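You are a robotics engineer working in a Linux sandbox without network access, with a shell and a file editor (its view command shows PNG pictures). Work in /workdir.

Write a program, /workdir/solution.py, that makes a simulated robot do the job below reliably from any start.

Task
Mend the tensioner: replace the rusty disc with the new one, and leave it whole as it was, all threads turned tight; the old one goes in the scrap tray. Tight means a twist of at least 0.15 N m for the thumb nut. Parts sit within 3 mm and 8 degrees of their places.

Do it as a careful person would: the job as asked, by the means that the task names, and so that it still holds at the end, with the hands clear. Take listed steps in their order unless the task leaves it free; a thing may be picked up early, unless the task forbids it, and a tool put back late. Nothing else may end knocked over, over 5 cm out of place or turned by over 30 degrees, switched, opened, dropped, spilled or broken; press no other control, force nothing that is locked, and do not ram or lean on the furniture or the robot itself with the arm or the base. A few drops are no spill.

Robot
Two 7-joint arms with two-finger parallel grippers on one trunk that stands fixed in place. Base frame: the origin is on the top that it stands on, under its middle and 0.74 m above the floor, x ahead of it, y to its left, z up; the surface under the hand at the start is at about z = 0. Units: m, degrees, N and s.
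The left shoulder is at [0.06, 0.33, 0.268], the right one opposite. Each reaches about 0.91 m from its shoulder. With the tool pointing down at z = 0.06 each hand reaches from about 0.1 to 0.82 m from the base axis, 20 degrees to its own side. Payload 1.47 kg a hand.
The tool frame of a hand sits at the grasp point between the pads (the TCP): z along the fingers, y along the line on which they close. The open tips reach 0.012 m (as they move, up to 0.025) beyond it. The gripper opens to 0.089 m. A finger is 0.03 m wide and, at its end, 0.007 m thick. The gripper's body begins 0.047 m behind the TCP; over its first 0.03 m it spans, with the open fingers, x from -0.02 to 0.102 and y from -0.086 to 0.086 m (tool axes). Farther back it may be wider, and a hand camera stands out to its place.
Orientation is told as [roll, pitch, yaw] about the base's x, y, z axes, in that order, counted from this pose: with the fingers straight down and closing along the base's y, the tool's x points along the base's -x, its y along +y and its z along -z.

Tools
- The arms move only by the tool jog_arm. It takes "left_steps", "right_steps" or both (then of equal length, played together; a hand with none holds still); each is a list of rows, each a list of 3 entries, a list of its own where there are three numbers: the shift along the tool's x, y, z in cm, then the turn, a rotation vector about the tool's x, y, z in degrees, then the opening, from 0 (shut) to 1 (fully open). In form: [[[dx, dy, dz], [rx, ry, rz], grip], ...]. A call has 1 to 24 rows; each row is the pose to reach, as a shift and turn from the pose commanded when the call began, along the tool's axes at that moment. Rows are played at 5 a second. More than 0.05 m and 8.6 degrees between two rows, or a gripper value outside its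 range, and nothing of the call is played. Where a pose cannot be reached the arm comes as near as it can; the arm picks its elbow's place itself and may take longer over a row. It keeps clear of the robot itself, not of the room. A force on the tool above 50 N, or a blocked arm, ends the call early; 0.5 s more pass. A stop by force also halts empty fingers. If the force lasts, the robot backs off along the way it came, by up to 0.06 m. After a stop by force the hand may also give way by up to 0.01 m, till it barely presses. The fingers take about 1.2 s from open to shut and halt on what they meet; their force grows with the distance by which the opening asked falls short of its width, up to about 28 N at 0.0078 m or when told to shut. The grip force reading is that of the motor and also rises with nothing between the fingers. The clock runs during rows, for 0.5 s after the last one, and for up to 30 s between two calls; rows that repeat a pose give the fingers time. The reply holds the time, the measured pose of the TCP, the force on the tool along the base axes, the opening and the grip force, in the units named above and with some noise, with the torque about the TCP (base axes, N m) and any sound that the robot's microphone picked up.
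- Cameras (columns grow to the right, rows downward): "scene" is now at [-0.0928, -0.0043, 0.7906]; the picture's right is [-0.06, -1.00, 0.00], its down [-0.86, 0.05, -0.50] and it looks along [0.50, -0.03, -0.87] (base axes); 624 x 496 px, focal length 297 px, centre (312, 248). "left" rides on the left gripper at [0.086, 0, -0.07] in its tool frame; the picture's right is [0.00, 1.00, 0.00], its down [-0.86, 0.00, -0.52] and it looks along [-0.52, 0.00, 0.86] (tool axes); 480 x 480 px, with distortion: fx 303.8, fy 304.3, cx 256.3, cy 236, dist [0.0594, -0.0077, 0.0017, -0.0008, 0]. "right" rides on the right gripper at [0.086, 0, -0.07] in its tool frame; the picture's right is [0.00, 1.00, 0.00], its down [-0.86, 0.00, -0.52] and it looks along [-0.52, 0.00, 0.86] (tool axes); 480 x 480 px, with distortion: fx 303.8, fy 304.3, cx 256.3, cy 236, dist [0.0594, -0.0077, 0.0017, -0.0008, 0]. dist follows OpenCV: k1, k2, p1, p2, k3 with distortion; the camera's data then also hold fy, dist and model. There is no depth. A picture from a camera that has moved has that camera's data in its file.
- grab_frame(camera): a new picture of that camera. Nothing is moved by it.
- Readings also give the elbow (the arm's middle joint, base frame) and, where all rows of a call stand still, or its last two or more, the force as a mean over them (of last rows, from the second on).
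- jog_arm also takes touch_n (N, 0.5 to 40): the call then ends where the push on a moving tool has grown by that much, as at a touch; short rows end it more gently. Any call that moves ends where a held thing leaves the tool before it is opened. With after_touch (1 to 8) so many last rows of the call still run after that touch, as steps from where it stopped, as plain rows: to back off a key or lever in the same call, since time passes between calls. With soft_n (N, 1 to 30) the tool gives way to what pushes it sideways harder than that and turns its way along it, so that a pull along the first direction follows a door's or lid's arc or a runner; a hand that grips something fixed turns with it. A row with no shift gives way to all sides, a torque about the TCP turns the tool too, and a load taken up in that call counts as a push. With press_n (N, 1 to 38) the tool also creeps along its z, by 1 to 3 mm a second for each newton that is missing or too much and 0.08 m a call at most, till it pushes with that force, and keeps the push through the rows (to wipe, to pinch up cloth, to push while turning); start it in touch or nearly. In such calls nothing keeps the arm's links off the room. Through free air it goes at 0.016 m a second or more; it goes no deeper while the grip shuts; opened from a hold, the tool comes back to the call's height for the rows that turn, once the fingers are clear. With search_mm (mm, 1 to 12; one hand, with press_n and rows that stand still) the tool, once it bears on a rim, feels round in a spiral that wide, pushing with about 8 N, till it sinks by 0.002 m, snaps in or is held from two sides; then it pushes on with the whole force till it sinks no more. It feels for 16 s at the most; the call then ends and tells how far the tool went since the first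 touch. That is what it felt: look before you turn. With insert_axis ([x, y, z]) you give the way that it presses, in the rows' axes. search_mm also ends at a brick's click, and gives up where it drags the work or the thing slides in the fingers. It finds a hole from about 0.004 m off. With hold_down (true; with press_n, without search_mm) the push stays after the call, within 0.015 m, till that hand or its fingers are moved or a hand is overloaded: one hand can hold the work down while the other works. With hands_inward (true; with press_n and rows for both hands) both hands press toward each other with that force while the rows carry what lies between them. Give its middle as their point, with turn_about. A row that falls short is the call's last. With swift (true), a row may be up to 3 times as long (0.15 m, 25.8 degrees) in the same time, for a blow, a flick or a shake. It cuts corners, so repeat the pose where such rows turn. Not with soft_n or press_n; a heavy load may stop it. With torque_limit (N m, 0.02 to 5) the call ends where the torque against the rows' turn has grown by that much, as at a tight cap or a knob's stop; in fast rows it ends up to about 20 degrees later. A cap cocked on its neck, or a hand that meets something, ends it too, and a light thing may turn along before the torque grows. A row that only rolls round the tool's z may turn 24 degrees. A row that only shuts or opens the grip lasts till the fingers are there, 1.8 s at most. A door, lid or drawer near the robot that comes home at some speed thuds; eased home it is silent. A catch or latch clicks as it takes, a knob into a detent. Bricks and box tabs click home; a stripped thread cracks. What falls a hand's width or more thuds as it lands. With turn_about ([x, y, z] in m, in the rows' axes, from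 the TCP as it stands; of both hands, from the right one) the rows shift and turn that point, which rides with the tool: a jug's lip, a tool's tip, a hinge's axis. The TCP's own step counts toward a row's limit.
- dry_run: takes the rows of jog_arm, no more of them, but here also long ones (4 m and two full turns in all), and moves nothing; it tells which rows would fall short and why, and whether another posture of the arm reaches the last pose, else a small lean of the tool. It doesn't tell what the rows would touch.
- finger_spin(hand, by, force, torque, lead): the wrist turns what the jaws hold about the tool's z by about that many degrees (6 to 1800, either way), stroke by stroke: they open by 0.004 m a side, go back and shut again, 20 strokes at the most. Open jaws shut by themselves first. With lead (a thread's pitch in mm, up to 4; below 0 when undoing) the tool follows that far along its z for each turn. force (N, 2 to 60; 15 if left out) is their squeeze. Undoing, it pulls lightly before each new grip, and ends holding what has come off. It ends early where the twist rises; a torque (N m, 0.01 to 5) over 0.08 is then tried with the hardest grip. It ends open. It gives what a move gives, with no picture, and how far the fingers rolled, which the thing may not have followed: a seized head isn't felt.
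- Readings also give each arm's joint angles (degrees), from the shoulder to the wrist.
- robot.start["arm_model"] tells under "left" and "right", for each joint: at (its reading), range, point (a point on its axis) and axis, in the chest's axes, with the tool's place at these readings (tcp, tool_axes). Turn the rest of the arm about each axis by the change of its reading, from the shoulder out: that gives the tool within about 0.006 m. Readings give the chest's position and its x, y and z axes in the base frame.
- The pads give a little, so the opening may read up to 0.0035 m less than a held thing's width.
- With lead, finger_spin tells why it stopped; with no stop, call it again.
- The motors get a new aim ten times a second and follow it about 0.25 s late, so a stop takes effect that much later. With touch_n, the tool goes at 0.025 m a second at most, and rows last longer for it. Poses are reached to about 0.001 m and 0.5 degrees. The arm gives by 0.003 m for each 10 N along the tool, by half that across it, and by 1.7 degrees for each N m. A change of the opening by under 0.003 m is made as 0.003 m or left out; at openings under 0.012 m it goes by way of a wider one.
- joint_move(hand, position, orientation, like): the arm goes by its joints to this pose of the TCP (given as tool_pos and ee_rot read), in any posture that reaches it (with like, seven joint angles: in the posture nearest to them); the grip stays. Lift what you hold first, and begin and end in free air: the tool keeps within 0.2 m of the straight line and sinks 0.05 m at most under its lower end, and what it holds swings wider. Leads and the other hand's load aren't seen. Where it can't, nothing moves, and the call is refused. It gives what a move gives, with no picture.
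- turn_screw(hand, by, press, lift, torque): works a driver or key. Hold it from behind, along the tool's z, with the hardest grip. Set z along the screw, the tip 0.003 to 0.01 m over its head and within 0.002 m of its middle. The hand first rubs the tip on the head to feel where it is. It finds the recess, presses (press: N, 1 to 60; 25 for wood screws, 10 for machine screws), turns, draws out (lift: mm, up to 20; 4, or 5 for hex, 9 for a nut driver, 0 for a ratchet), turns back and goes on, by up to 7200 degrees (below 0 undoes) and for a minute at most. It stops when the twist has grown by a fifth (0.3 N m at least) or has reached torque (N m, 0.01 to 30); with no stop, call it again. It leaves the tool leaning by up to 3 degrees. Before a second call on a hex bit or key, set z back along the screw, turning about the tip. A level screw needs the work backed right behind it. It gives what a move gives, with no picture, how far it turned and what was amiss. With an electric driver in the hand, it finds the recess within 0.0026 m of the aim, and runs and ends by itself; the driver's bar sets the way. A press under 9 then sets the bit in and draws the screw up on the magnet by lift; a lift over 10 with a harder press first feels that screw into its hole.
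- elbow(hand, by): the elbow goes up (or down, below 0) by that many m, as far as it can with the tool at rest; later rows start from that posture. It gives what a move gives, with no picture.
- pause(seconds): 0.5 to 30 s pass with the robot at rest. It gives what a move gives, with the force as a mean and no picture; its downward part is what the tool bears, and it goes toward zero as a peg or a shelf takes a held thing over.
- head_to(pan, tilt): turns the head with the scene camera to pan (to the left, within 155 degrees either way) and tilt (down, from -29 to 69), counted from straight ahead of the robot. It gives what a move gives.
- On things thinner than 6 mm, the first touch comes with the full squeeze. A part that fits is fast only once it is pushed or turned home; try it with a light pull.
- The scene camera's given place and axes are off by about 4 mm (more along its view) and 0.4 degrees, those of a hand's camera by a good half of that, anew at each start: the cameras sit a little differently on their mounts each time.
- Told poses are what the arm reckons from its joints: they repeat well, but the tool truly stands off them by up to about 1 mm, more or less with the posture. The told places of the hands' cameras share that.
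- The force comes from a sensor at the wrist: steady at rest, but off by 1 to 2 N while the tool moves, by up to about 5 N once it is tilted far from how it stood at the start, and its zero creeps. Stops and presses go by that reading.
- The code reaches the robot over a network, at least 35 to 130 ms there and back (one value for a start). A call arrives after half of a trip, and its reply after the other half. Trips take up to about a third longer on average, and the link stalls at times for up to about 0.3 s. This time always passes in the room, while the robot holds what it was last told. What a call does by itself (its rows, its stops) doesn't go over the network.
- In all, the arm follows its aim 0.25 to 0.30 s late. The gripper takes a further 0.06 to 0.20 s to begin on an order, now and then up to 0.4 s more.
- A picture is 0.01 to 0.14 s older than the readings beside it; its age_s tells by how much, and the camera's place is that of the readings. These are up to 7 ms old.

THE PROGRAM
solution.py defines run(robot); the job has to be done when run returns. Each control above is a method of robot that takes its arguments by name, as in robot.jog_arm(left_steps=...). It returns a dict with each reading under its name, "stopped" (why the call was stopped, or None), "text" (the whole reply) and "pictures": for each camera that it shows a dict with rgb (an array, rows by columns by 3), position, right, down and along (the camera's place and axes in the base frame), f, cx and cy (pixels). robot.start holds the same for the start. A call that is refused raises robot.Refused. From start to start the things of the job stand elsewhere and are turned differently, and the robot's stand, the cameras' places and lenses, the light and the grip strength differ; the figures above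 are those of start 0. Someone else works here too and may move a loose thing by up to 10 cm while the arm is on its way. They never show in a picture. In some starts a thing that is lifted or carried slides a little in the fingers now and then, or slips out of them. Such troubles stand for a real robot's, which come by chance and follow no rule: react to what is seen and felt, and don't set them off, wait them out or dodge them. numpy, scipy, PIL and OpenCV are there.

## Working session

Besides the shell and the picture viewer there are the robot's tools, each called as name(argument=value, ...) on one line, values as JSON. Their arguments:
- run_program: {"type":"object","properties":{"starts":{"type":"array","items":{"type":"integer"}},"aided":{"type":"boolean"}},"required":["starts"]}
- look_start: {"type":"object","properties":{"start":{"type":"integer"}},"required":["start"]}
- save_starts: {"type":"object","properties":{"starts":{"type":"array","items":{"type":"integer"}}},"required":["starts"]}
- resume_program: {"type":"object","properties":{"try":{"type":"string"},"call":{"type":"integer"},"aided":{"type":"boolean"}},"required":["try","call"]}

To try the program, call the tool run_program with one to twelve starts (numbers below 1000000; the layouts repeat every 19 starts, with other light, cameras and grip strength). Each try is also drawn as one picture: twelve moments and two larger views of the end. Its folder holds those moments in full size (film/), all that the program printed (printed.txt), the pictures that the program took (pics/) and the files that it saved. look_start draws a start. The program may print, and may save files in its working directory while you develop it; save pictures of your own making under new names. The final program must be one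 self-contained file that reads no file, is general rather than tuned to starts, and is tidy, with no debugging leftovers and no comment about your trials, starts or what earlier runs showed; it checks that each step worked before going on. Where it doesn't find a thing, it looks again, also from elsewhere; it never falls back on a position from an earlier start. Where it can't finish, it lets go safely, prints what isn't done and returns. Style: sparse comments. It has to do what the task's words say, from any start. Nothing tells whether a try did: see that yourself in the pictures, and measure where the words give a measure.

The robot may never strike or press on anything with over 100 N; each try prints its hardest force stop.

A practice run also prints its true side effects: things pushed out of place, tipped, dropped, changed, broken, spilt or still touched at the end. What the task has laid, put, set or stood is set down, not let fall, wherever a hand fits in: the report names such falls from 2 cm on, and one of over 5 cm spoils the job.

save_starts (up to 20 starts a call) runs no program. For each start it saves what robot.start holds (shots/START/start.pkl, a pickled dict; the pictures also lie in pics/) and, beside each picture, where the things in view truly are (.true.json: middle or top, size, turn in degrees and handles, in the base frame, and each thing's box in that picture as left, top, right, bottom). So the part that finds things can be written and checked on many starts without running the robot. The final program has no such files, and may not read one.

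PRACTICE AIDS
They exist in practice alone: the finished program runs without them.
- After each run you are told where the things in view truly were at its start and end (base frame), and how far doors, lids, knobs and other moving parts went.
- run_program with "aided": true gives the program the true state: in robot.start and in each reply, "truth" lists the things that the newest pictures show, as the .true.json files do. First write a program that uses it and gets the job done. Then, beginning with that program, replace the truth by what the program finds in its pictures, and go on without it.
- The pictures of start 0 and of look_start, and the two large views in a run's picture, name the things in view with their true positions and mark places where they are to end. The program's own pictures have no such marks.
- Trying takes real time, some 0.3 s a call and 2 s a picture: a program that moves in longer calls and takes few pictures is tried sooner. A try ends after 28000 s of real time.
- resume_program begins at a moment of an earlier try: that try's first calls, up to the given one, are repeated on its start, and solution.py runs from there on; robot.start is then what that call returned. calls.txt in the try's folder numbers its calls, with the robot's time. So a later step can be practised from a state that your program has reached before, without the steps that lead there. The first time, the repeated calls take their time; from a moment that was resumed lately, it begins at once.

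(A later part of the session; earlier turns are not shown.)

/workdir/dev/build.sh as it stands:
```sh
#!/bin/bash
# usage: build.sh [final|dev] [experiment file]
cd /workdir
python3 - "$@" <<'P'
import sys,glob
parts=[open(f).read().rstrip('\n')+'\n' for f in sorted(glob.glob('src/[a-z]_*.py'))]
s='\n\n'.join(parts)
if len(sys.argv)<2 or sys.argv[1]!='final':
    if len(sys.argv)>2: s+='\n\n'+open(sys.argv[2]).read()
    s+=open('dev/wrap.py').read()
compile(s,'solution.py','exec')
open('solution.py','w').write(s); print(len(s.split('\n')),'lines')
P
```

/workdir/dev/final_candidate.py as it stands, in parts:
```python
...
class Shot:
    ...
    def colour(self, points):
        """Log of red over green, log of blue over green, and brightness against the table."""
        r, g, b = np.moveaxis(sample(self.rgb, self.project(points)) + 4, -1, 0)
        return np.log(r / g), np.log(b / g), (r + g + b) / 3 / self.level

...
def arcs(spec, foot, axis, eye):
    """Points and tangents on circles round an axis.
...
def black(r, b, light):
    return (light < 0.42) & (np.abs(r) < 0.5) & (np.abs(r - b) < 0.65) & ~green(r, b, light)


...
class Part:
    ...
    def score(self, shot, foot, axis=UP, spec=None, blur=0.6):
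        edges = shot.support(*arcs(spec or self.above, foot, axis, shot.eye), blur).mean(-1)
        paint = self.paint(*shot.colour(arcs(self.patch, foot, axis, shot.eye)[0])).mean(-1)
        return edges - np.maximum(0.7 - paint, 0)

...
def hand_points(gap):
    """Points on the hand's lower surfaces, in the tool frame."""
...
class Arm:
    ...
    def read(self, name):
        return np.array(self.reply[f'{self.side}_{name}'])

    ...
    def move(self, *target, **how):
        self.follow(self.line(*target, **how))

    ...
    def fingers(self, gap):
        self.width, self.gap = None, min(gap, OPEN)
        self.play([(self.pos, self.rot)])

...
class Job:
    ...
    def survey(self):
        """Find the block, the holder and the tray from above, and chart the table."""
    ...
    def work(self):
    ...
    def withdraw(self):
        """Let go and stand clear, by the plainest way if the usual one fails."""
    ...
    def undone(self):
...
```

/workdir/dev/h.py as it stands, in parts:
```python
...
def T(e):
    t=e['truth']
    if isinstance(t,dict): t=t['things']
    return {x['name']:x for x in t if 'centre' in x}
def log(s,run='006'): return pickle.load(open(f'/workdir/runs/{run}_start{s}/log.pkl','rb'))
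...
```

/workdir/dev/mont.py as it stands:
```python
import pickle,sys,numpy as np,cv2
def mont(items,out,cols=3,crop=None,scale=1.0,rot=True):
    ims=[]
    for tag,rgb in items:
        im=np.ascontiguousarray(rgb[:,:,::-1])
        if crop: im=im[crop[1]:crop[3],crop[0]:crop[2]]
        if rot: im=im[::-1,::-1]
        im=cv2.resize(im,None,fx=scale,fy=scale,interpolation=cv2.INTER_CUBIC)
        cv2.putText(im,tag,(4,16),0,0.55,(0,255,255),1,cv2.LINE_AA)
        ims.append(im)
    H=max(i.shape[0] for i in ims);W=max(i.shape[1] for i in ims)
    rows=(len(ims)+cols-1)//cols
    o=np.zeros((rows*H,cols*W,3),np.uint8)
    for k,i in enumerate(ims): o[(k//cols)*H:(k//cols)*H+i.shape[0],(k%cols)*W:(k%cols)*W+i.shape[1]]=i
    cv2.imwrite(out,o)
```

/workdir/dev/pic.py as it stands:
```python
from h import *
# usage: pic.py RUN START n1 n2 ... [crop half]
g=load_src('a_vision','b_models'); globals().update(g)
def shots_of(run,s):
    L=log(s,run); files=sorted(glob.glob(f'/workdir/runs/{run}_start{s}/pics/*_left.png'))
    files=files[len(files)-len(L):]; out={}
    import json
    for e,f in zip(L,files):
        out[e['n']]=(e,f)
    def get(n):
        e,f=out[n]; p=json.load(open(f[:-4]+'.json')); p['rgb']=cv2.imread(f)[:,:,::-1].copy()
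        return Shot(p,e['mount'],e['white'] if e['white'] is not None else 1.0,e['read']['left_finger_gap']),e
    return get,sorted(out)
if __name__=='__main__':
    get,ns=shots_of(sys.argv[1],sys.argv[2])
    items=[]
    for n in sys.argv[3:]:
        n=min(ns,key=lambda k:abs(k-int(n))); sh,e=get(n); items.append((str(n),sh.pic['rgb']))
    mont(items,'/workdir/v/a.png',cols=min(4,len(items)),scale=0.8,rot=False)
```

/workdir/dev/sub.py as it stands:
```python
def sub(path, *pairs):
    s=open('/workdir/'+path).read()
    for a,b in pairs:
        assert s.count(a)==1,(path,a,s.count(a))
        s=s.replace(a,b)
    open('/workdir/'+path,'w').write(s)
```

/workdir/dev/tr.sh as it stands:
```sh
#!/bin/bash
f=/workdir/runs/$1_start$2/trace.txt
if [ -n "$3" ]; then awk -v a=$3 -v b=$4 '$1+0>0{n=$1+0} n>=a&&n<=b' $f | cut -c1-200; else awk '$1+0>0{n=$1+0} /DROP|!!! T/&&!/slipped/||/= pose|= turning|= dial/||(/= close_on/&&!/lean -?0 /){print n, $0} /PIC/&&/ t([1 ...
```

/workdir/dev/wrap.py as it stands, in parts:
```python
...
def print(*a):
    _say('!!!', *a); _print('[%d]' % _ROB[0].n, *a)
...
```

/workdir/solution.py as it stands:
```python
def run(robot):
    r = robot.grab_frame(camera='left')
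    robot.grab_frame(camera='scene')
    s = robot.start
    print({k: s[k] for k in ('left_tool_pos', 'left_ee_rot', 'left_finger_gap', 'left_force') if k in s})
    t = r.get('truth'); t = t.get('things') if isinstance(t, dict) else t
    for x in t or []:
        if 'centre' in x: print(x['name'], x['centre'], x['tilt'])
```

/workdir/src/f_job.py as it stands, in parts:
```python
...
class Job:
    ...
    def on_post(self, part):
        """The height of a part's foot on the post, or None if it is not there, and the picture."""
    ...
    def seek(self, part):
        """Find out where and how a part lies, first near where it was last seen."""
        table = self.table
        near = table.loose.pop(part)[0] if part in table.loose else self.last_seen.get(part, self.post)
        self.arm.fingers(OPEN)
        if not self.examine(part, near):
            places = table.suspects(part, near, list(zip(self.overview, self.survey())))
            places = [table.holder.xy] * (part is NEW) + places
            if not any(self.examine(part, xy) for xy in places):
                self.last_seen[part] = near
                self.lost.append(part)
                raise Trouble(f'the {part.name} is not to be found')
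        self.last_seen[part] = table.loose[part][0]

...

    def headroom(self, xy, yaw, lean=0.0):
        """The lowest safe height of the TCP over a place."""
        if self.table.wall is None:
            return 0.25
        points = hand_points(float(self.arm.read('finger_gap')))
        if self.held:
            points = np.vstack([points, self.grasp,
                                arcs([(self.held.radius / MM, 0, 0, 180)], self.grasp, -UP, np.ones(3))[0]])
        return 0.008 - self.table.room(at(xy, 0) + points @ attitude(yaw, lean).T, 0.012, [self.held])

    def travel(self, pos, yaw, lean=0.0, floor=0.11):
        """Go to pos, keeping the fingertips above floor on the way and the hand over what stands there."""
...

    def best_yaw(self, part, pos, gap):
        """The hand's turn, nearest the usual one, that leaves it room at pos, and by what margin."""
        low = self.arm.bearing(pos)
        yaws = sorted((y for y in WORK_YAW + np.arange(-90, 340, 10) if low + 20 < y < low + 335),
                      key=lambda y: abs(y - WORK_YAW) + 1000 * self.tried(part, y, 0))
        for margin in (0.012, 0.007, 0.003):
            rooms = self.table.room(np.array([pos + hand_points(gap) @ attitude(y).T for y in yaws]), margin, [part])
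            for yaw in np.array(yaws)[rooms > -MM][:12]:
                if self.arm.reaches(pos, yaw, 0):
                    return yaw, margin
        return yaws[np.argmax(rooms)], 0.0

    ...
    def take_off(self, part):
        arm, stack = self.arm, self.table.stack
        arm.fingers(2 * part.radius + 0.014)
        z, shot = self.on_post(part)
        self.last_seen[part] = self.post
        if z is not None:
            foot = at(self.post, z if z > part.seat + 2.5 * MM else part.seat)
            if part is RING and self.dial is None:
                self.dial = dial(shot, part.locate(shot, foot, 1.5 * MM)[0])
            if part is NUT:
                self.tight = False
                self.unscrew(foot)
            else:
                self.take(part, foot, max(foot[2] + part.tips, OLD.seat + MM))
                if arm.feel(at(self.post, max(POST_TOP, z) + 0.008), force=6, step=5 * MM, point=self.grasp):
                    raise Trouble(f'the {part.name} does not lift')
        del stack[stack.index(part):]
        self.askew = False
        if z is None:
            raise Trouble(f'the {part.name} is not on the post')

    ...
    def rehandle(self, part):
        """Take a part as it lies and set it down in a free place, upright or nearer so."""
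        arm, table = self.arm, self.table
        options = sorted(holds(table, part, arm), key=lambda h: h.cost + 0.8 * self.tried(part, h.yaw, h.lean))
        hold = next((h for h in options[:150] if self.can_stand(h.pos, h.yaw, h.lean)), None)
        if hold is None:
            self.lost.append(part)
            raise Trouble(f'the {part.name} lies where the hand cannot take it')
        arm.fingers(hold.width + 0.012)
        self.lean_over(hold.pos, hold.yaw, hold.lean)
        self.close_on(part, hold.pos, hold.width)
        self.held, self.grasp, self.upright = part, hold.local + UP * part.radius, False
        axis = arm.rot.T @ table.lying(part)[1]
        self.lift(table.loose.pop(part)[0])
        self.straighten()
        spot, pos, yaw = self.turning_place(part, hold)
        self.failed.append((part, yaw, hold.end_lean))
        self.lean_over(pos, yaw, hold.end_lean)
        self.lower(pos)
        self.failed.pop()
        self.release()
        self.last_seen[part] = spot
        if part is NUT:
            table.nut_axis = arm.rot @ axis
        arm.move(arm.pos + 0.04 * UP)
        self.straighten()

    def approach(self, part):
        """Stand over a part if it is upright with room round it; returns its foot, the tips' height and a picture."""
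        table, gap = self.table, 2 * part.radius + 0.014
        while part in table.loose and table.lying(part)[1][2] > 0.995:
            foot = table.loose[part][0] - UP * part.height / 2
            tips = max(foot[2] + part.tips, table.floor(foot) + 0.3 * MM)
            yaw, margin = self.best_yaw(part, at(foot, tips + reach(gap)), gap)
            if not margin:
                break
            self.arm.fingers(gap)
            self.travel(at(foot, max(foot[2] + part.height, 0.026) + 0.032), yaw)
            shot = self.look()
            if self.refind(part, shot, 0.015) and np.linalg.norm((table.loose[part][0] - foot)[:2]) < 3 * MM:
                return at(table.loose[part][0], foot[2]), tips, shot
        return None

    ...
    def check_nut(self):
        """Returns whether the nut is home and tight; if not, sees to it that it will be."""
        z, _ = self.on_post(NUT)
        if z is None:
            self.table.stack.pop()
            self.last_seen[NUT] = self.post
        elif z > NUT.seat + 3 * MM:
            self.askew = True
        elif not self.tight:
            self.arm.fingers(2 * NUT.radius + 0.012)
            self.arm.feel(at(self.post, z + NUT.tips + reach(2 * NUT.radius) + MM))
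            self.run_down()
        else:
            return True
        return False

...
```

resume_program(try="037_start1006", call=249, aided=true)

```text
start 1006: the program ran to its end; ended at 440 s after 2 calls; force stops 0; side effects: none; picture: runs/041_start1006/film.png
truly, at the start (base frame, m): tensioner block middle [0.215, 0.118, 0.048], turned -68.0 degrees; new disc middle [0.429, -0.053, 0.019], turned -92.0 degrees; number ring middle [0.215, 0.118, 0.082], turned -68.0 degrees; thumb nut middle [0.215, 0.118, 0.093], turned -68.0 degrees; scrap tray top [0.298, -0.033, 0.004], turned -90.0 degrees; short frame clamp middle [0.438, 0.412, 0.007], turned -102.0 degrees; long frame clamp middle [0.298, 0.412, 0.007], turned -2.0 degrees; parts board middle [0.358, 0.257, 0.013], turned 0.0 degrees; patchwork strip middle [0.453, 0.587, 0.027], turned -90.0 degrees; tensioner leaflet middle [0.626, 0.128, 0.133], turned -88.0 degrees; border frame middle [0.313, 0.587, 0.018], turned -90.0 degrees; spare disc holder middle [0.429, -0.053, 0.013], turned -92.0 degrees; scrap tray middle [0.298, -0.033, 0.009], turned -90.0 degrees
truly, at the end (base frame, m): tensioner block middle [0.218, 0.117, 0.048], turned -68.0 degrees; new disc middle [0.217, 0.118, 0.053], turned -99.0 degrees; spring cup middle [0.217, 0.117, 0.06], turned -75.0 degrees; tension spring middle [0.216, 0.117, 0.068], turned -81.0 degrees; number ring middle [0.33, 0.155, 0.005], turned -40.0 degrees; thumb nut middle [0.216, 0.08, 0.037], turned -157.0 degrees; rusty disc middle [0.298, -0.033, 0.007], turned -77.0 degrees; scrap tray top [0.298, -0.033, 0.004], turned -90.0 degrees; scrap tray middle [0.298, -0.033, 0.009], turned -90.0 degrees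; parts board middle [0.358, 0.257, 0.013], turned 0.0 degrees; spare disc holder middle [0.429, -0.053, 0.013], turned -92.0 degrees; long frame clamp middle [0.298, 0.412, 0.007], turned -2.0 degrees; tensioner leaflet middle [0.626, 0.128, 0.133], turned -88.0 degrees; short frame clamp middle [0.438, 0.412, 0.007], turned -102.0 degrees
{'left_tool_pos': [0.2161, 0.0765, 0.0973], 'left_ee_rot': [0.1, -11.1, -70.3], 'left_finger_gap': 0.0361, 'left_force': [0.1, -0.6, 0.6]}
tensioner block [0.218, 0.117, 0.048] 0
new disc [0.217, 0.118, 0.053] 0
spring cup [0.217, 0.117, 0.06] 0
tension spring [0.216, 0.117, 0.068] 0
number ring [0.33, 0.155, 0.005] 0
thumb nut [0.216, 0.08, 0.037] 90
rusty disc [0.298, -0.033, 0.007] 0
scrap tray [0.298, -0.033, 0.009] 0
parts board [0.358, 0.257, 0.013] 0
spare disc holder [0.429, -0.053, 0.013] 0
long frame clamp [0.298, 0.412, 0.007] 0
tensioner leaflet [0.626, 0.128, 0.133] 0
short frame clamp [0.438, 0.412, 0.007] 0
```

resume_program(try="037_start1006", call=247, aided=true)

```text
start 1006: the program ran to its end; ended at 435 s after 2 calls; force stops 0; side effects: tn base is still touched; picture: runs/042_start1006/film.png
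truly, at the start (base frame, m): tensioner block middle [0.215, 0.118, 0.048], turned -68.0 degrees; new disc middle [0.429, -0.053, 0.019], turned -92.0 degrees; number ring middle [0.215, 0.118, 0.082], turned -68.0 degrees; thumb nut middle [0.215, 0.118, 0.093], turned -68.0 degrees; scrap tray top [0.298, -0.033, 0.004], turned -90.0 degrees; short frame clamp middle [0.438, 0.412, 0.007], turned -102.0 degrees; long frame clamp middle [0.298, 0.412, 0.007], turned -2.0 degrees; parts board middle [0.358, 0.257, 0.013], turned 0.0 degrees; patchwork strip middle [0.453, 0.587, 0.027], turned -90.0 degrees; tensioner leaflet middle [0.626, 0.128, 0.133], turned -88.0 degrees; border frame middle [0.313, 0.587, 0.018], turned -90.0 degrees; spare disc holder middle [0.429, -0.053, 0.013], turned -92.0 degrees; scrap tray middle [0.298, -0.033, 0.009], turned -90.0 degrees
truly, at the end (base frame, m): tensioner block middle [0.217, 0.117, 0.048], turned -68.0 degrees; new disc middle [0.217, 0.117, 0.053], turned -91.0 degrees; spring cup middle [0.217, 0.117, 0.06], turned -67.0 degrees; tension spring middle [0.217, 0.117, 0.068], turned -67.0 degrees; number ring middle [0.217, 0.118, 0.083], turned -67.0 degrees; thumb nut middle [0.216, 0.08, 0.037], turned -157.0 degrees; rusty disc middle [0.298, -0.033, 0.007], turned -77.0 degrees; scrap tray top [0.298, -0.033, 0.004], turned -90.0 degrees; scrap tray middle [0.298, -0.033, 0.009], turned -90.0 degrees; parts board middle [0.358, 0.257, 0.013], turned 0.0 degrees; spare disc holder middle [0.429, -0.053, 0.013], turned -92.0 degrees; long frame clamp middle [0.298, 0.412, 0.007], turned -2.0 degrees; short frame clamp middle [0.438, 0.412, 0.007], turned -102.0 degrees; tensioner leaflet middle [0.626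, 0.128, 0.133], turned -88.0 degrees
{'left_tool_pos': [0.217, 0.1072, 0.0595], 'left_ee_rot': [-0.7, 0.2, -112.8], 'left_finger_gap': 0.0381, 'left_force': [-10.3, 3.6, 4.0]}
tensioner block [0.217, 0.117, 0.048] 0
new disc [0.217, 0.117, 0.053] 0
spring cup [0.217, 0.117, 0.06] 0
tension spring [0.217, 0.117, 0.068] 0
number ring [0.217, 0.118, 0.083] 0
thumb nut [0.216, 0.08, 0.037] 90
rusty disc [0.298, -0.033, 0.007] 0
scrap tray [0.298, -0.033, 0.009] 0
parts board [0.358, 0.257, 0.013] 0
spare disc holder [0.429, -0.053, 0.013] 0
long frame clamp [0.298, 0.412, 0.007] 0
short frame clamp [0.438, 0.412, 0.007] 0
tensioner leaflet [0.626, 0.128, 0.133] 0
```

```bash
cd /workdir && cat dev/h.py | head -50; cat > /tmp/ringchk.py <<'E'
import sys; sys.path.insert(0,'/workdir/dev')
from pic import *
import os
res=[]
for d in sorted(glob.glob('/workdir/runs/03[3-6]_start*')):
    run,s=os.path.basename(d).split('_start')
    try: get,ns=shots_of(run,s)
    except Exception as e: print(d,e); continue
    L=log(s,run)
    for e in L:
        if 'on_post' in e['where'] and e['stack'][-1]=='thumb nut' and e['held'] is None:
            sh,_=get(e['n']); post=e['post']
            out=[]
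            for part in (RING,):
                feet=np.array([at(post+(dx,dy),z) for z in np.arange(part.seat-2*MM,POST_TOP+MM,0.4*MM) for dx in (-0.4*MM,0,0.4*MM) for dy in (-0.6*MM,0,0.6*MM)])
                sc=part.score(sh,feet); out+= [sc.max(), feet[np.argmax(sc),2]*1000]
            res.append(out+[run,s,e['n']])
res.sort(key=lambda r:r[0])
for r in res[:8]+res[-3:]: print(r)
print(len(res), min(r[1] for r in res), max(r[1] for r in res))
E
cd dev && python3 /tmp/ringchk.py
```

```text
import sys,pickle,glob,time
sys.path.insert(0,'/workdir/dev')
import numpy as np,cv2
from mont import mont
def load_src(*names):
    g={}
    for n in names: exec(compile(open('/workdir/src/'+n+'.py').read(),n,'exec'),g)
    return g
def T(e):
    t=e['truth']
    if isinstance(t,dict): t=t['things']
    return {x['name']:x for x in t if 'centre' in x}
def log(s,run='006'): return pickle.load(open(f'/workdir/runs/{run}_start{s}/log.pkl','rb'))
def draw(shot,P=None,centre=None,half=50,S=4,tag='',gain=1.0,col=(0,255,0)):
    im=shot.pic['rgb']
    if gain!=1: im=(255*(im/255.)**(1/gain)).astype(np.uint8)
    c=np.round(shot.project(np.array(centre if centre is not None else P.mean(0)))).astype(int)
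    M=np.array([[S,0,-(c[0]-half)*S],[0,S,-(c[1]-half)*S]],float)
    o=cv2.warpAffine(im,M,(int(2*half*S),int(2*half*S)),flags=cv2.INTER_CUBIC)
    if P is not None:
        for q in (shot.project(P)-(c-half))*S: cv2.circle(o,tuple(np.round(q*16).astype(int)),12,col,-1,cv2.LINE_AA,4)
    return (tag,o)
np.set_printoptions(precision=2,suppress=True,linewidth=170)
[np.float64(0.41538256824146297), np.float64(79.19999999999997), '034', '87', 30]
[np.float64(0.43112971599129984), np.float64(83.19999999999996), '035', '203', 30]
[np.float64(0.4415938484989305), np.float64(83.59999999999995), '034', '82', 30]
[np.float64(0.4443060723512846), np.float64(78.39999999999998), '033', '82', 30]
[np.float64(0.445100460807173), np.float64(78.39999999999998), '034', '89', 30]
[np.float64(0.4475869641195506), np.float64(78.39999999999998), '033', '80', 30]
[np.float64(0.44961112774270684), np.float64(83.59999999999995), '034', '91', 30]
[np.float64(0.4510778945898092), np.float64(78.39999999999998), '034', '80', 30]
[np.float64(0.6042875069365005), np.float64(83.59999999999995), '033', '84', 30]
[np.float64(0.625990224107411), np.float64(82.79999999999995), '035', '96', 32]
[np.float64(0.6510864182663162), np.float64(84.39999999999995), '035', '92', 250]
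75 76.0 84.39999999999995
```

```bash
cd /workdir && cat > /tmp/ringchk.py <<'E'
import sys; sys.path.insert(0,'/workdir/dev')
from pic import *
import os
pos,neg=[],[]
for d in sorted(glob.glob('/workdir/runs/03[1-6]_start*')):
    run,s=os.path.basename(d).split('_start')
    try: get,ns=shots_of(run,s); L=log(s,run)
    except Exception as e: continue
    for e in L:
        if 'on_post' in e['where'] and e['held'] is None and e['truth']:
            t=T(e); post=e['post']
            if 'spring cup' not in t or np.linalg.norm(t['spring cup']['centre'][:2]-post)>0.003: continue
            on=lambda n: n in t and np.linalg.norm(t[n]['centre'][:2]-post)<0.003
            if on('number ring') and not on('thumb nut'): continue
            sh,_=get(e['n']); foot=at(post,RING.seat)
            a=black(*sh.colour(arcs(RING.patch,foot,UP,sh.eye)[0])).mean()
            b=black(*sh.colour(arcs([(16.3,9,0,120),(17.5,4.5,0,70),(17.5,2,0,70)],foot,UP,sh.eye)[0])).mean()
            feet=np.array([at(post+(dx,dy),z) for z in np.arange(RING.seat-1.2*MM,RING.seat+1.3*MM,0.4*MM) for dx in (-0.4*MM,0,0.4*MM) for dy in (-0.6*MM,0,0.6*MM)])
            c=RING.score(sh,feet).max()
            (pos if on('number ring') else neg).append((a,b,c))
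for n,v in (('pos',pos),('neg',neg)):
    v=np.array(v); print(n,len(v)); print(np.percentile(v,[0,5,50,95,100],axis=0))
E
cd dev && python3 /tmp/ringchk.py
```

```text
pos 91
[[0.44 0.65 0.39]
 [0.53 0.69 0.43]
 [0.81 0.81 0.49]
 [1.   0.89 0.55]
 [1.   0.9  0.57]]
neg 95
[[ 0.    0.02 -0.5 ]
 [ 0.    0.03 -0.49]
 [ 0.06  0.06 -0.42]
 [ 0.14  0.11 -0.33]
 [ 0.19  0.13 -0.26]]
```

```bash
cd /workdir && python3 - <<'E'
import sys; sys.path.insert(0,'/workdir/dev')
from sub import sub
sub('src/f_job.py',
("""    def headroom(self, xy, yaw, lean=0.0):
""","""    def headroom(self, xy, yaw, lean=0.0, gap=None):
"""),
("""        points = hand_points(float(self.arm.read('finger_gap')))
        if self.held:
""","""        points = hand_points(gap or float(self.arm.read('finger_gap')))
        if self.held:
"""),
("""    def best_yaw(self, part, pos, gap):
""","""    def spread(self, gap):
        \"\"\"Set the empty fingers' opening, high enough that they meet nothing on their way.\"\"\"
        arm = self.arm
        z = max(self.headroom(arm.pos, arm.yaw, arm.lean, g) for g in np.linspace(arm.gap, gap, 5))
        if z > arm.pos[2] + MM:
            arm.move(at(arm.pos, z))
        arm.fingers(gap)

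    def best_yaw(self, part, pos, gap):
"""),
("""        self.arm.fingers(OPEN)
        if not self.examine""","""        self.spread(OPEN)
        if not self.examine"""),
("""        arm.fingers(2 * part.radius + 0.014)
        z, shot = self.on_post(part)
""","""        self.spread(2 * part.radius + 0.014)
        z, shot = self.on_post(part)
"""),
("""        arm.fingers(hold.width + 0.012)
        self.lean_over""","""        self.spread(hold.width + 0.012)
        self.lean_over"""),
("""            self.arm.fingers(gap)
            self.travel(at(foot, max""","""            self.spread(gap)
            self.travel(at(foot, max"""),
("""        \"\"\"Returns whether the nut is home and tight; if not, sees to it that it will be.\"\"\"
        z, _ = self.on_post(NUT)
        if z is None:
            self.table.stack.pop()
            self.last_seen[NUT] = self.post
""","""        \"\"\"Returns whether the nut is home on the ring and tight; if not, sees to it that it will be.\"\"\"
        z, shot = self.on_post(NUT)
        if z is None or RING.score(shot, at(self.post, RING.seat)) < -0.05:
            missing = NUT if z is None else RING
            self.table.stack.remove(missing)
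            self.last_seen[missing] = self.post
"""))
E
python3 - <<'E'
import pickle,numpy as np
L=pickle.load(open('/workdir/runs/038_start1006/log.pkl','rb'))
print(L[-1]['mount'].tolist(), L[-1]['post'], L[-1]['white'])
E
ls shots | head -30; grep -n "arm_model" -r dev/*.py | head
```

```text
[-0.00044904018334929755, -0.0007236133612274175, 0.0015853190149998884, 0.00037947825378813454, -0.002112099878646954, -0.001374225408837252] [0.21537126 0.118015  ] [1.0106383  1.01818182 0.96923077]
0
1
10
11
12
13
14
15
16
17
18
2
3
4
5
6
7
8
9
dev/e2.py:2:    x = X(robot); M=robot.start['arm_model']
dev/e3.py:4:    x = X(robot); M=robot.start['arm_model']
dev/e4.py:27:    x = X(robot); M=robot.start['arm_model']
dev/e5.py:30:    x = X(robot); M=robot.start['arm_model']
dev/fallback_solution.py:476:        self.model = robot.start['arm_model'][side]
dev/final_candidate.py:482:        self.model = robot.start['arm_model'][side]
dev/wrap.py:41:                _LOG.append(dict(n=s.n, where=where, cam=k['camera'], truth=t, read={a: b for a, b in s.last.items() if a not in ('pictures', 'truth', 'arm_model')},
```

```bash
cd /workdir && cat > dev/x_res.py <<'E'
def experiment(robot):
    if 'arm_model' not in robot.start:
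        robot.start['arm_model'] = _pickle.load(open('/workdir/shots/%d/start.pkl' % (1006 % 19), 'rb'))['arm_model']
    job = Job(robot)
    job.mount = np.array([-0.00044904018334929755, -0.0007236133612274175, 0.0015853190149998884, 0.00037947825378813454, -0.002112099878646954, -0.001374225408837252])
    job.white = np.array([1.0106383, 1.01818182, 0.96923077])
    job.arm.gap = float(job.arm.read('finger_gap'))
    t = job.table
    t.stack = [LOWER, NEW, CUP, SPRING, RING]; job.scrapped = True
    job.arm.move(at(job.arm.pos, 0.2))
    job.survey(); t.block.xy = np.array([0.21537126, 0.118015])
    job.last_seen[OLD] = t.tray.xy; job.last_seen[NUT] = np.array([0.214, 0.08, 0.037])
    troubles = job.work(); job.withdraw(); print(job.undone(), troubles)
E
bash dev/build.sh dev dev/x_res.py
```

```text
1624 lines
```

resume_program(try="037_start1006", call=232, aided=true)

```text
start 1006: the program ran to its end; ended at 801 s after 219 calls; force stops 1, the hardest at 50 N; side effects: none; picture: runs/043_start1006/film.png
truly, at the start (base frame, m): tensioner block middle [0.215, 0.118, 0.048], turned -68.0 degrees; new disc middle [0.429, -0.053, 0.019], turned -92.0 degrees; number ring middle [0.215, 0.118, 0.082], turned -68.0 degrees; thumb nut middle [0.215, 0.118, 0.093], turned -68.0 degrees; scrap tray top [0.298, -0.033, 0.004], turned -90.0 degrees; short frame clamp middle [0.438, 0.412, 0.007], turned -102.0 degrees; long frame clamp middle [0.298, 0.412, 0.007], turned -2.0 degrees; parts board middle [0.358, 0.257, 0.013], turned 0.0 degrees; patchwork strip middle [0.453, 0.587, 0.027], turned -90.0 degrees; tensioner leaflet middle [0.626, 0.128, 0.133], turned -88.0 degrees; border frame middle [0.313, 0.587, 0.018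], turned -90.0 degrees; spare disc holder middle [0.429, -0.053, 0.013], turned -92.0 degrees; scrap tray middle [0.298, -0.033, 0.009], turned -90.0 degrees
truly, at the end (base frame, m): tensioner block middle [0.215, 0.118, 0.048], turned -68.0 degrees; number ring middle [0.215, 0.117, 0.083], turned -64.0 degrees; thumb nut middle [0.282, 0.106, 0.006], turned -117.0 degrees; rusty disc middle [0.298, -0.033, 0.007], turned -77.0 degrees; scrap tray top [0.298, -0.033, 0.004], turned -90.0 degrees; scrap tray middle [0.298, -0.033, 0.009], turned -90.0 degrees; parts board middle [0.358, 0.257, 0.013], turned 0.0 degrees; spare disc holder middle [0.429, -0.053, 0.013], turned -92.0 degrees; long frame clamp middle [0.298, 0.412, 0.007], turned -2.0 degrees; tensioner leaflet middle [0.626, 0.128, 0.133], turned -88.0 degrees; short frame clamp middle [0.438, 0.412, 0.007], turned -102.0 degrees
[81] T: Trouble the nut does not take the thread
[157] T: Trouble the arm cannot reach there
[159] T: Trouble the arm cannot reach there
[161] T: Trouble the arm cannot reach there
[163] T: Trouble the arm cannot reach there
[165] T: Trouble the arm cannot reach there
[167] T: Trouble the arm cannot reach there
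[169] T: Trouble the arm cannot reach there
[171] T: Trouble the arm cannot reach there
[206] T: Trouble the arm cannot reach there
[208] T: Trouble the arm cannot reach there
[209] T: Trouble the arm cannot reach there
[210] T: Trouble the arm cannot reach there
[211] T: Trouble the arm cannot reach there
[212] T: Trouble the arm cannot reach there
[213] T: Trouble the arm cannot reach there
[215] T: Trouble the arm cannot reach there
[216] T: Trouble the arm cannot reach there
[219] T: Trouble the arm cannot reach there
[219] ['the thumb nut is not fitted', 'the thumb nut has not been tightened'] ['the nut does not take the thread', 'the arm cannot reach there', 'the arm cannot reach there', 'the arm cannot reach there', 'the arm cannot reach there', 'the arm cannot reach there', 'the arm cannot reach there', 'the arm cannot reach there', 'the arm cannot reach there', 'the arm cannot reach there', 'the arm cannot reach there', 'the arm cannot reach there', 'the arm cannot reach there']
END 801.0 False tight False scrapped True
```

```bash
cd /workdir && bash dev/tr.sh 043 1006; bash dev/tr.sh 043 1006 140 175 | cut -c1-260
```

```text
30 pose (thumb nut) (0.4897, [214.7 80.8 37. ], [-0.4 0.9 0. ])
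35 close_on thumb nut [216.1 76.8 57.1] yaw 289 lean -10 w 24
41 turning_place (thumb nut) ([334. 146. 0.], [343.5 160.1 29.1], 56.11)
 53 thumb nut [338 155 6] y-8 t180
62 pose (thumb nut) (0.7856, [338.3 155.4 5.9], [0. 0. 1.])
 78 thumb nut [215 118 113] y-126 t180
81 T: Trouble the nut does not take the thread
 84 thumb nut [207 6 56] y-2 t180
102 pose (thumb nut) (0.7789, [207.9 7. 5.9], [0. 0. 1.])
107 close_on thumb nut [202.9 7. 29.1] yaw 0 lean -22 w 24
113 turning_place (thumb nut) ([344. 112. 0.], [352.8 90.7 23.8], 292.5)
128 thumb nut [347 111 11] y-156 t90
137 pose (thumb nut) (0.5941, [346.8 111.9 11.5], [-459.9 888. 0. ])
142 close_on thumb nut [339.4 126.1 27.6] yaw 117 lean 55 w 24
148 turning_place (thumb nut) ([334. 146. 0.], [340.7 156. 28.7], 236.1)
157 T: Trouble the arm cannot reach there
159 T: Trouble the arm cannot reach there
161 T: Trouble the arm cannot reach there
163 T: Trouble the arm cannot reach there
165 T: Trouble the arm cannot reach there
167 T: Trouble the arm cannot reach there
169 T: Trouble the arm cannot reach there
171 T: Trouble the arm cannot reach there
185 pose (thumb nut) (0.7845, [334.4 146.8 5.6], [0. 0. 1.])
206 T: Trouble the arm cannot reach there
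208 T: Trouble the arm cannot reach there
209 T: Trouble the arm cannot reach there
210 T: Trouble the arm cannot reach there
211 T: Trouble the arm cannot reach there
212 T: Trouble the arm cannot reach there
213 T: Trouble the arm cannot reach there
215 T: Trouble the arm cannot reach there
216 T: Trouble the arm cannot reach there
219 T: Trouble the arm cannot reach there
140 695.4 travel<lean_over<rehandle [340.2 127.   66.9] [0.1, 0.0, 137.9] F [-0.4, -0.2, 0.5] T 0.02 g 0.0361 q3 -1 q7 -6  e[0.1 0.1 0.3]
141 697.0 travel<lean_over<rehandle [339.  126.3  67.1] [0.1, 0.0, 117.4] F [-0.2, -0.4, 0.6] T 0.01 g 0.0361 q3 -1 q7 -26  e[-0.4  0.2 -0.5]
142 700.1 travel<lean_over<rehandle [339.1 126.7  67.6] [0.4, 55.1, 117.5] F [-0.2, -0.3, 0.7] T 0.09 g 0.0361 q3 -100 q7 -108  e[-0.3  0.6 -0. ]
      = close_on thumb nut [339.4 126.1  27.6] yaw 117 lean 55 w 24
143 702.7 feel<close_on<rehandle [339.6 125.8  30.2] [0.4, 55.0, 117.6] F [-0.6, -0.4, 1.0] T 0.15 g 0.0361 q3 -112 q7 -118  e[ 0.2 -0.3  0.2]
144 703.9 feel<close_on<rehandle [340.  125.8  28. ] [0.4, 55.0, 117.5] F [-0.5, -0.5, 0.5] T 0.12 g 0.0361 q3 -113 q7 -118  e[ 0.6 -0.3  0.4]
145 705.4 fingers<grip<close_on [340.  125.8  28. ] [0.4, 55.1, 117.5] F [-0.4, -0.5, 0.8] T 0.1 g 0.0227 q3 -113 q7 -118  e[ 0.6 -0.3  0.4]
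146 706.8 lift<rehandle<pick_up [339.8 125.9  46.9] [0.4, 55.0, 117.5] F [-0.4, -0.3, 0.3] T 0.1 g 0.0227 q3 -107 q7 -115  e[ 0.4 -0.2 -0.7]
147 709.6 travel<straighten<rehandle [339.7 126.   70.5] [-0.1, 0.1, 117.3] F [0.0, -0.3, 0.1] T 0.01 g 0.0227 q3 -99 q7 -149  e[ 0.3 -0.1  0.5]
148 dry ok every row is in reach
      = turning_place (thumb nut) ([334. 146.   0.], [340.7 156.   28.7], 236.1)
149 714.4 travel<lean_over<rehandle [340.5 155.9  68.3] [0.2, 0.0, -123.9] F [-0.4, -0.3, 0.4] T 0.02 g 0.0227 q3 -113 q7 -50  e[-0.2 -0.1 -0.4]
150 716.4 travel<lean_over<rehandle [340.7 156.2  68.7] [0.0, -22.2, -123.9] F [-0.1, -0.3, 0.5] T 0.02 g 0.0227 q3 -104 q7 -71  e[-0.   0.2 -0. ]
151 718.4 feel<lower<rehandle [341.  156.3  35.2] [-0.1, -22.2, -123.9] F [-0.5, -0.2, 0.2] T 0.05 g 0.0227 q3 -109 q7 -69  e[ 0.3  0.3 -0.5]
152 720.6 feel<lower<rehandle [341.3 156.1  28.6] [0.0, -22.1, -124.0] F [-0.3, -0.4, 0.9] T 0.03 g 0.0227 q3 -110 q7 -69 stopped in row 8: touch; =line
153 721.6 fingers<release<rehandle [341.3 156.1  28.6] [0.0, -22.1, -124.0] F [-0.6, -0.4, 0.6] T 0.04 g 0.0347 q3 -110 q7 -69  e[0.6 0.1 0. ]
154 722.9 rehandle<pick_up<experiment [340.9 156.2  68.8] [0.0, -22.1, -123.9] F [-0.4, -0.2, 0.6] T 0.04 g 0.0347 q3 -103 q7 -69  e[0.2 0.2 0.2]
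155 724.9 travel<straighten<rehandle [341.  155.8  70.2] [0.1, 0.0, -124.0] F [-0.3, -0.5, 0.6] T 0.02 g 0.0347 q3 -111 q7 -49  e[ 0.3 -0.2  0.2]
156 729.5 travel<stand_high<experiment [340.4  84.7 192.9] [0.2, 0.0, 110.8] F [-0.2, -0.6, 0.5] T 0.02 g 0.0347 q3 -81 q7 -152  e[0.  0.7 0.4]
157 731.1 travel<stand_high<experiment [339.6  68.  219.8] [0.1, -0.1, 83.0] F [-0.3, -0.4, 1.1] T 0.02 g 0.0347 q3 -74 q7 -175 left hand out of reach, approached as far as the arm can: row 5 (row 5: 
!!! T: Trouble the arm cannot reach there
158 732.3 fingers<regroup<experiment [339.6  68.  219.7] [0.1, -0.1, 83.0] F [-0.2, -0.3, 0.9] T 0.01 g 0.0468 q3 -74 q7 -175  e[ 0.   0.  -0.1]
159 733.1 regroup<experiment [337.9  68.2 228.8] [-0.4, 0.4, 83.4] F [-0.3, -0.4, 0.5] T 0.01 g 0.0468 q3 -73 q7 -174 left hand out of reach, approached as far as the arm can: row 1 (row 1: joint 6, 7
!!! T: Trouble the arm cannot reach there
160 734.4 regroup<experiment [294.4 109.3 228.6] [0.0, 0.0, 83.5] F [-0.3, -0.4, 0.6] T 0.02 g 0.0468 q3 -68 q7 -171  e[ 0.2 -0.  -0.2]
161 735.6 travel<stand_high<experiment [297.4 101.2 234.5] [0.1, 0.1, 76.3] F [-0.1, -0.4, 0.7] T 0.01 g 0.0468 q3 -67 q7 -175 left hand out of reach, approached as far as the arm can: row 3 (row 3: j
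!!! T: Trouble the arm cannot reach there
162 736.6 fingers<regroup<experiment [297.5 101.3 234.4] [0.1, 0.0, 76.3] F [-0.1, -0.5, 0.7] T 0.01 g 0.0588 q3 -67 q7 -175  e[ 0.1  0.1 -0.1]
163 737.6 regroup<experiment [295.1 101.1 243. ] [-0.3, 0.4, 76.8] F [-0.2, -0.3, 0.7] T 0.02 g 0.0588 q3 -65 q7 -174 left hand out of reach, approached as far as the arm can: row 1 (row 1: joint 6, 7
!!! T: Trouble the arm cannot reach there
164 739.0 regroup<experiment [252.7 142.7 243.6] [-0.3, 0.4, 76.8] F [-0.2, 0.0, 0.6] T 0.01 g 0.0588 q3 -58 q7 -172  e[ 0.6 -0.3  0.6]
165 740.2 travel<stand_high<experiment [257.9 132.  247.4] [-0.1, 0.3, 70.7] F [-0.2, -0.1, 0.6] T 0.02 g 0.0588 q3 -58 q7 -175 left hand out of reach, approached as far as the arm can: row 3 (row 3: 
!!! T: Trouble the arm cannot reach there
166 741.4 fingers<regroup<experiment [257.9 132.1 247.4] [-0.1, 0.3, 70.7] F [-0.2, -0.3, 0.7] T 0.02 g 0.0708 q3 -58 q7 -175  e[0.  0.1 0. ]
167 742.3 regroup<experiment [257.1 131.6 251.4] [-0.1, 0.3, 70.7] F [-0.5, -0.5, 0.4] T 0.02 g 0.0708 q3 -58 q7 -175 left hand out of reach, approached as far as the arm can: row 1 (row 1: joint 6, 7
!!! T: Trouble the arm cannot reach there
168 743.5 regroup<experiment [214.5 174.7 251. ] [-0.2, 0.4, 70.8] F [-0.1, -0.5, 0.9] T 0.01 g 0.0708 q3 -48 q7 -170  e[-0.3  0.5 -0.4]
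169 744.5 travel<stand_high<experiment [223.5 162.3 254.6] [0.0, 0.3, 65.6] F [-0.3, -0.2, 0.6] T 0.01 g 0.0708 q3 -51 q7 -175 left hand out of reach, approached as far as the arm can: row 2 (row 2: j
!!! T: Trouble the arm cannot reach there
170 745.7 fingers<regroup<experiment [223.5 162.1 254.6] [-0.1, 0.3, 65.6] F [-0.5, -0.3, 0.7] T 0.02 g 0.0829 q3 -51 q7 -175  e[ 0.  -0.2  0. ]
171 746.5 regroup<experiment [222.2 162.5 257.5] [-0.1, 0.3, 65.6] F [-0.3, -0.4, 0.7] T 0.02 g 0.0829 q3 -50 q7 -175 left hand out of reach, approached as far as the arm can: row 1 (row 1: joint 6, 7
!!! T: Trouble the arm cannot reach there
172 748.0 regroup<experiment [180.5 205.3 257. ] [-0.1, 0.3, 65.7] F [-0.4, -0.5, 0.8] T 0.01 g 0.0829 q3 -40 q7 -170  e[ 0.  -0.3 -0.5]
173 749.0 fingers<spread<seek [180.6 205.6 257. ] [-0.2, 0.4, 65.7] F [-0.2, -0.2, 0.6] T 0.02 g 0.0888 q3 -39 q7 -170  e[ 0.1 -0.  -0.5]
174 dry SHORT left hand would fall short: row 5, 6, 7, 8, 9, 10, 11, 12, 13, 14, 15, 16 (row 5: joint 6, 7 at its end (1 is at the shoulder); short by 0.008 m and 3
175 dry SHORT left hand would fall short: row 5, 6, 7, 8, 9, 10, 11, 12, 13, 14, 15, 16 (row 5: joint 6, 7 at its end (1 is at the shoulder); short by 0.008 m and 3
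```

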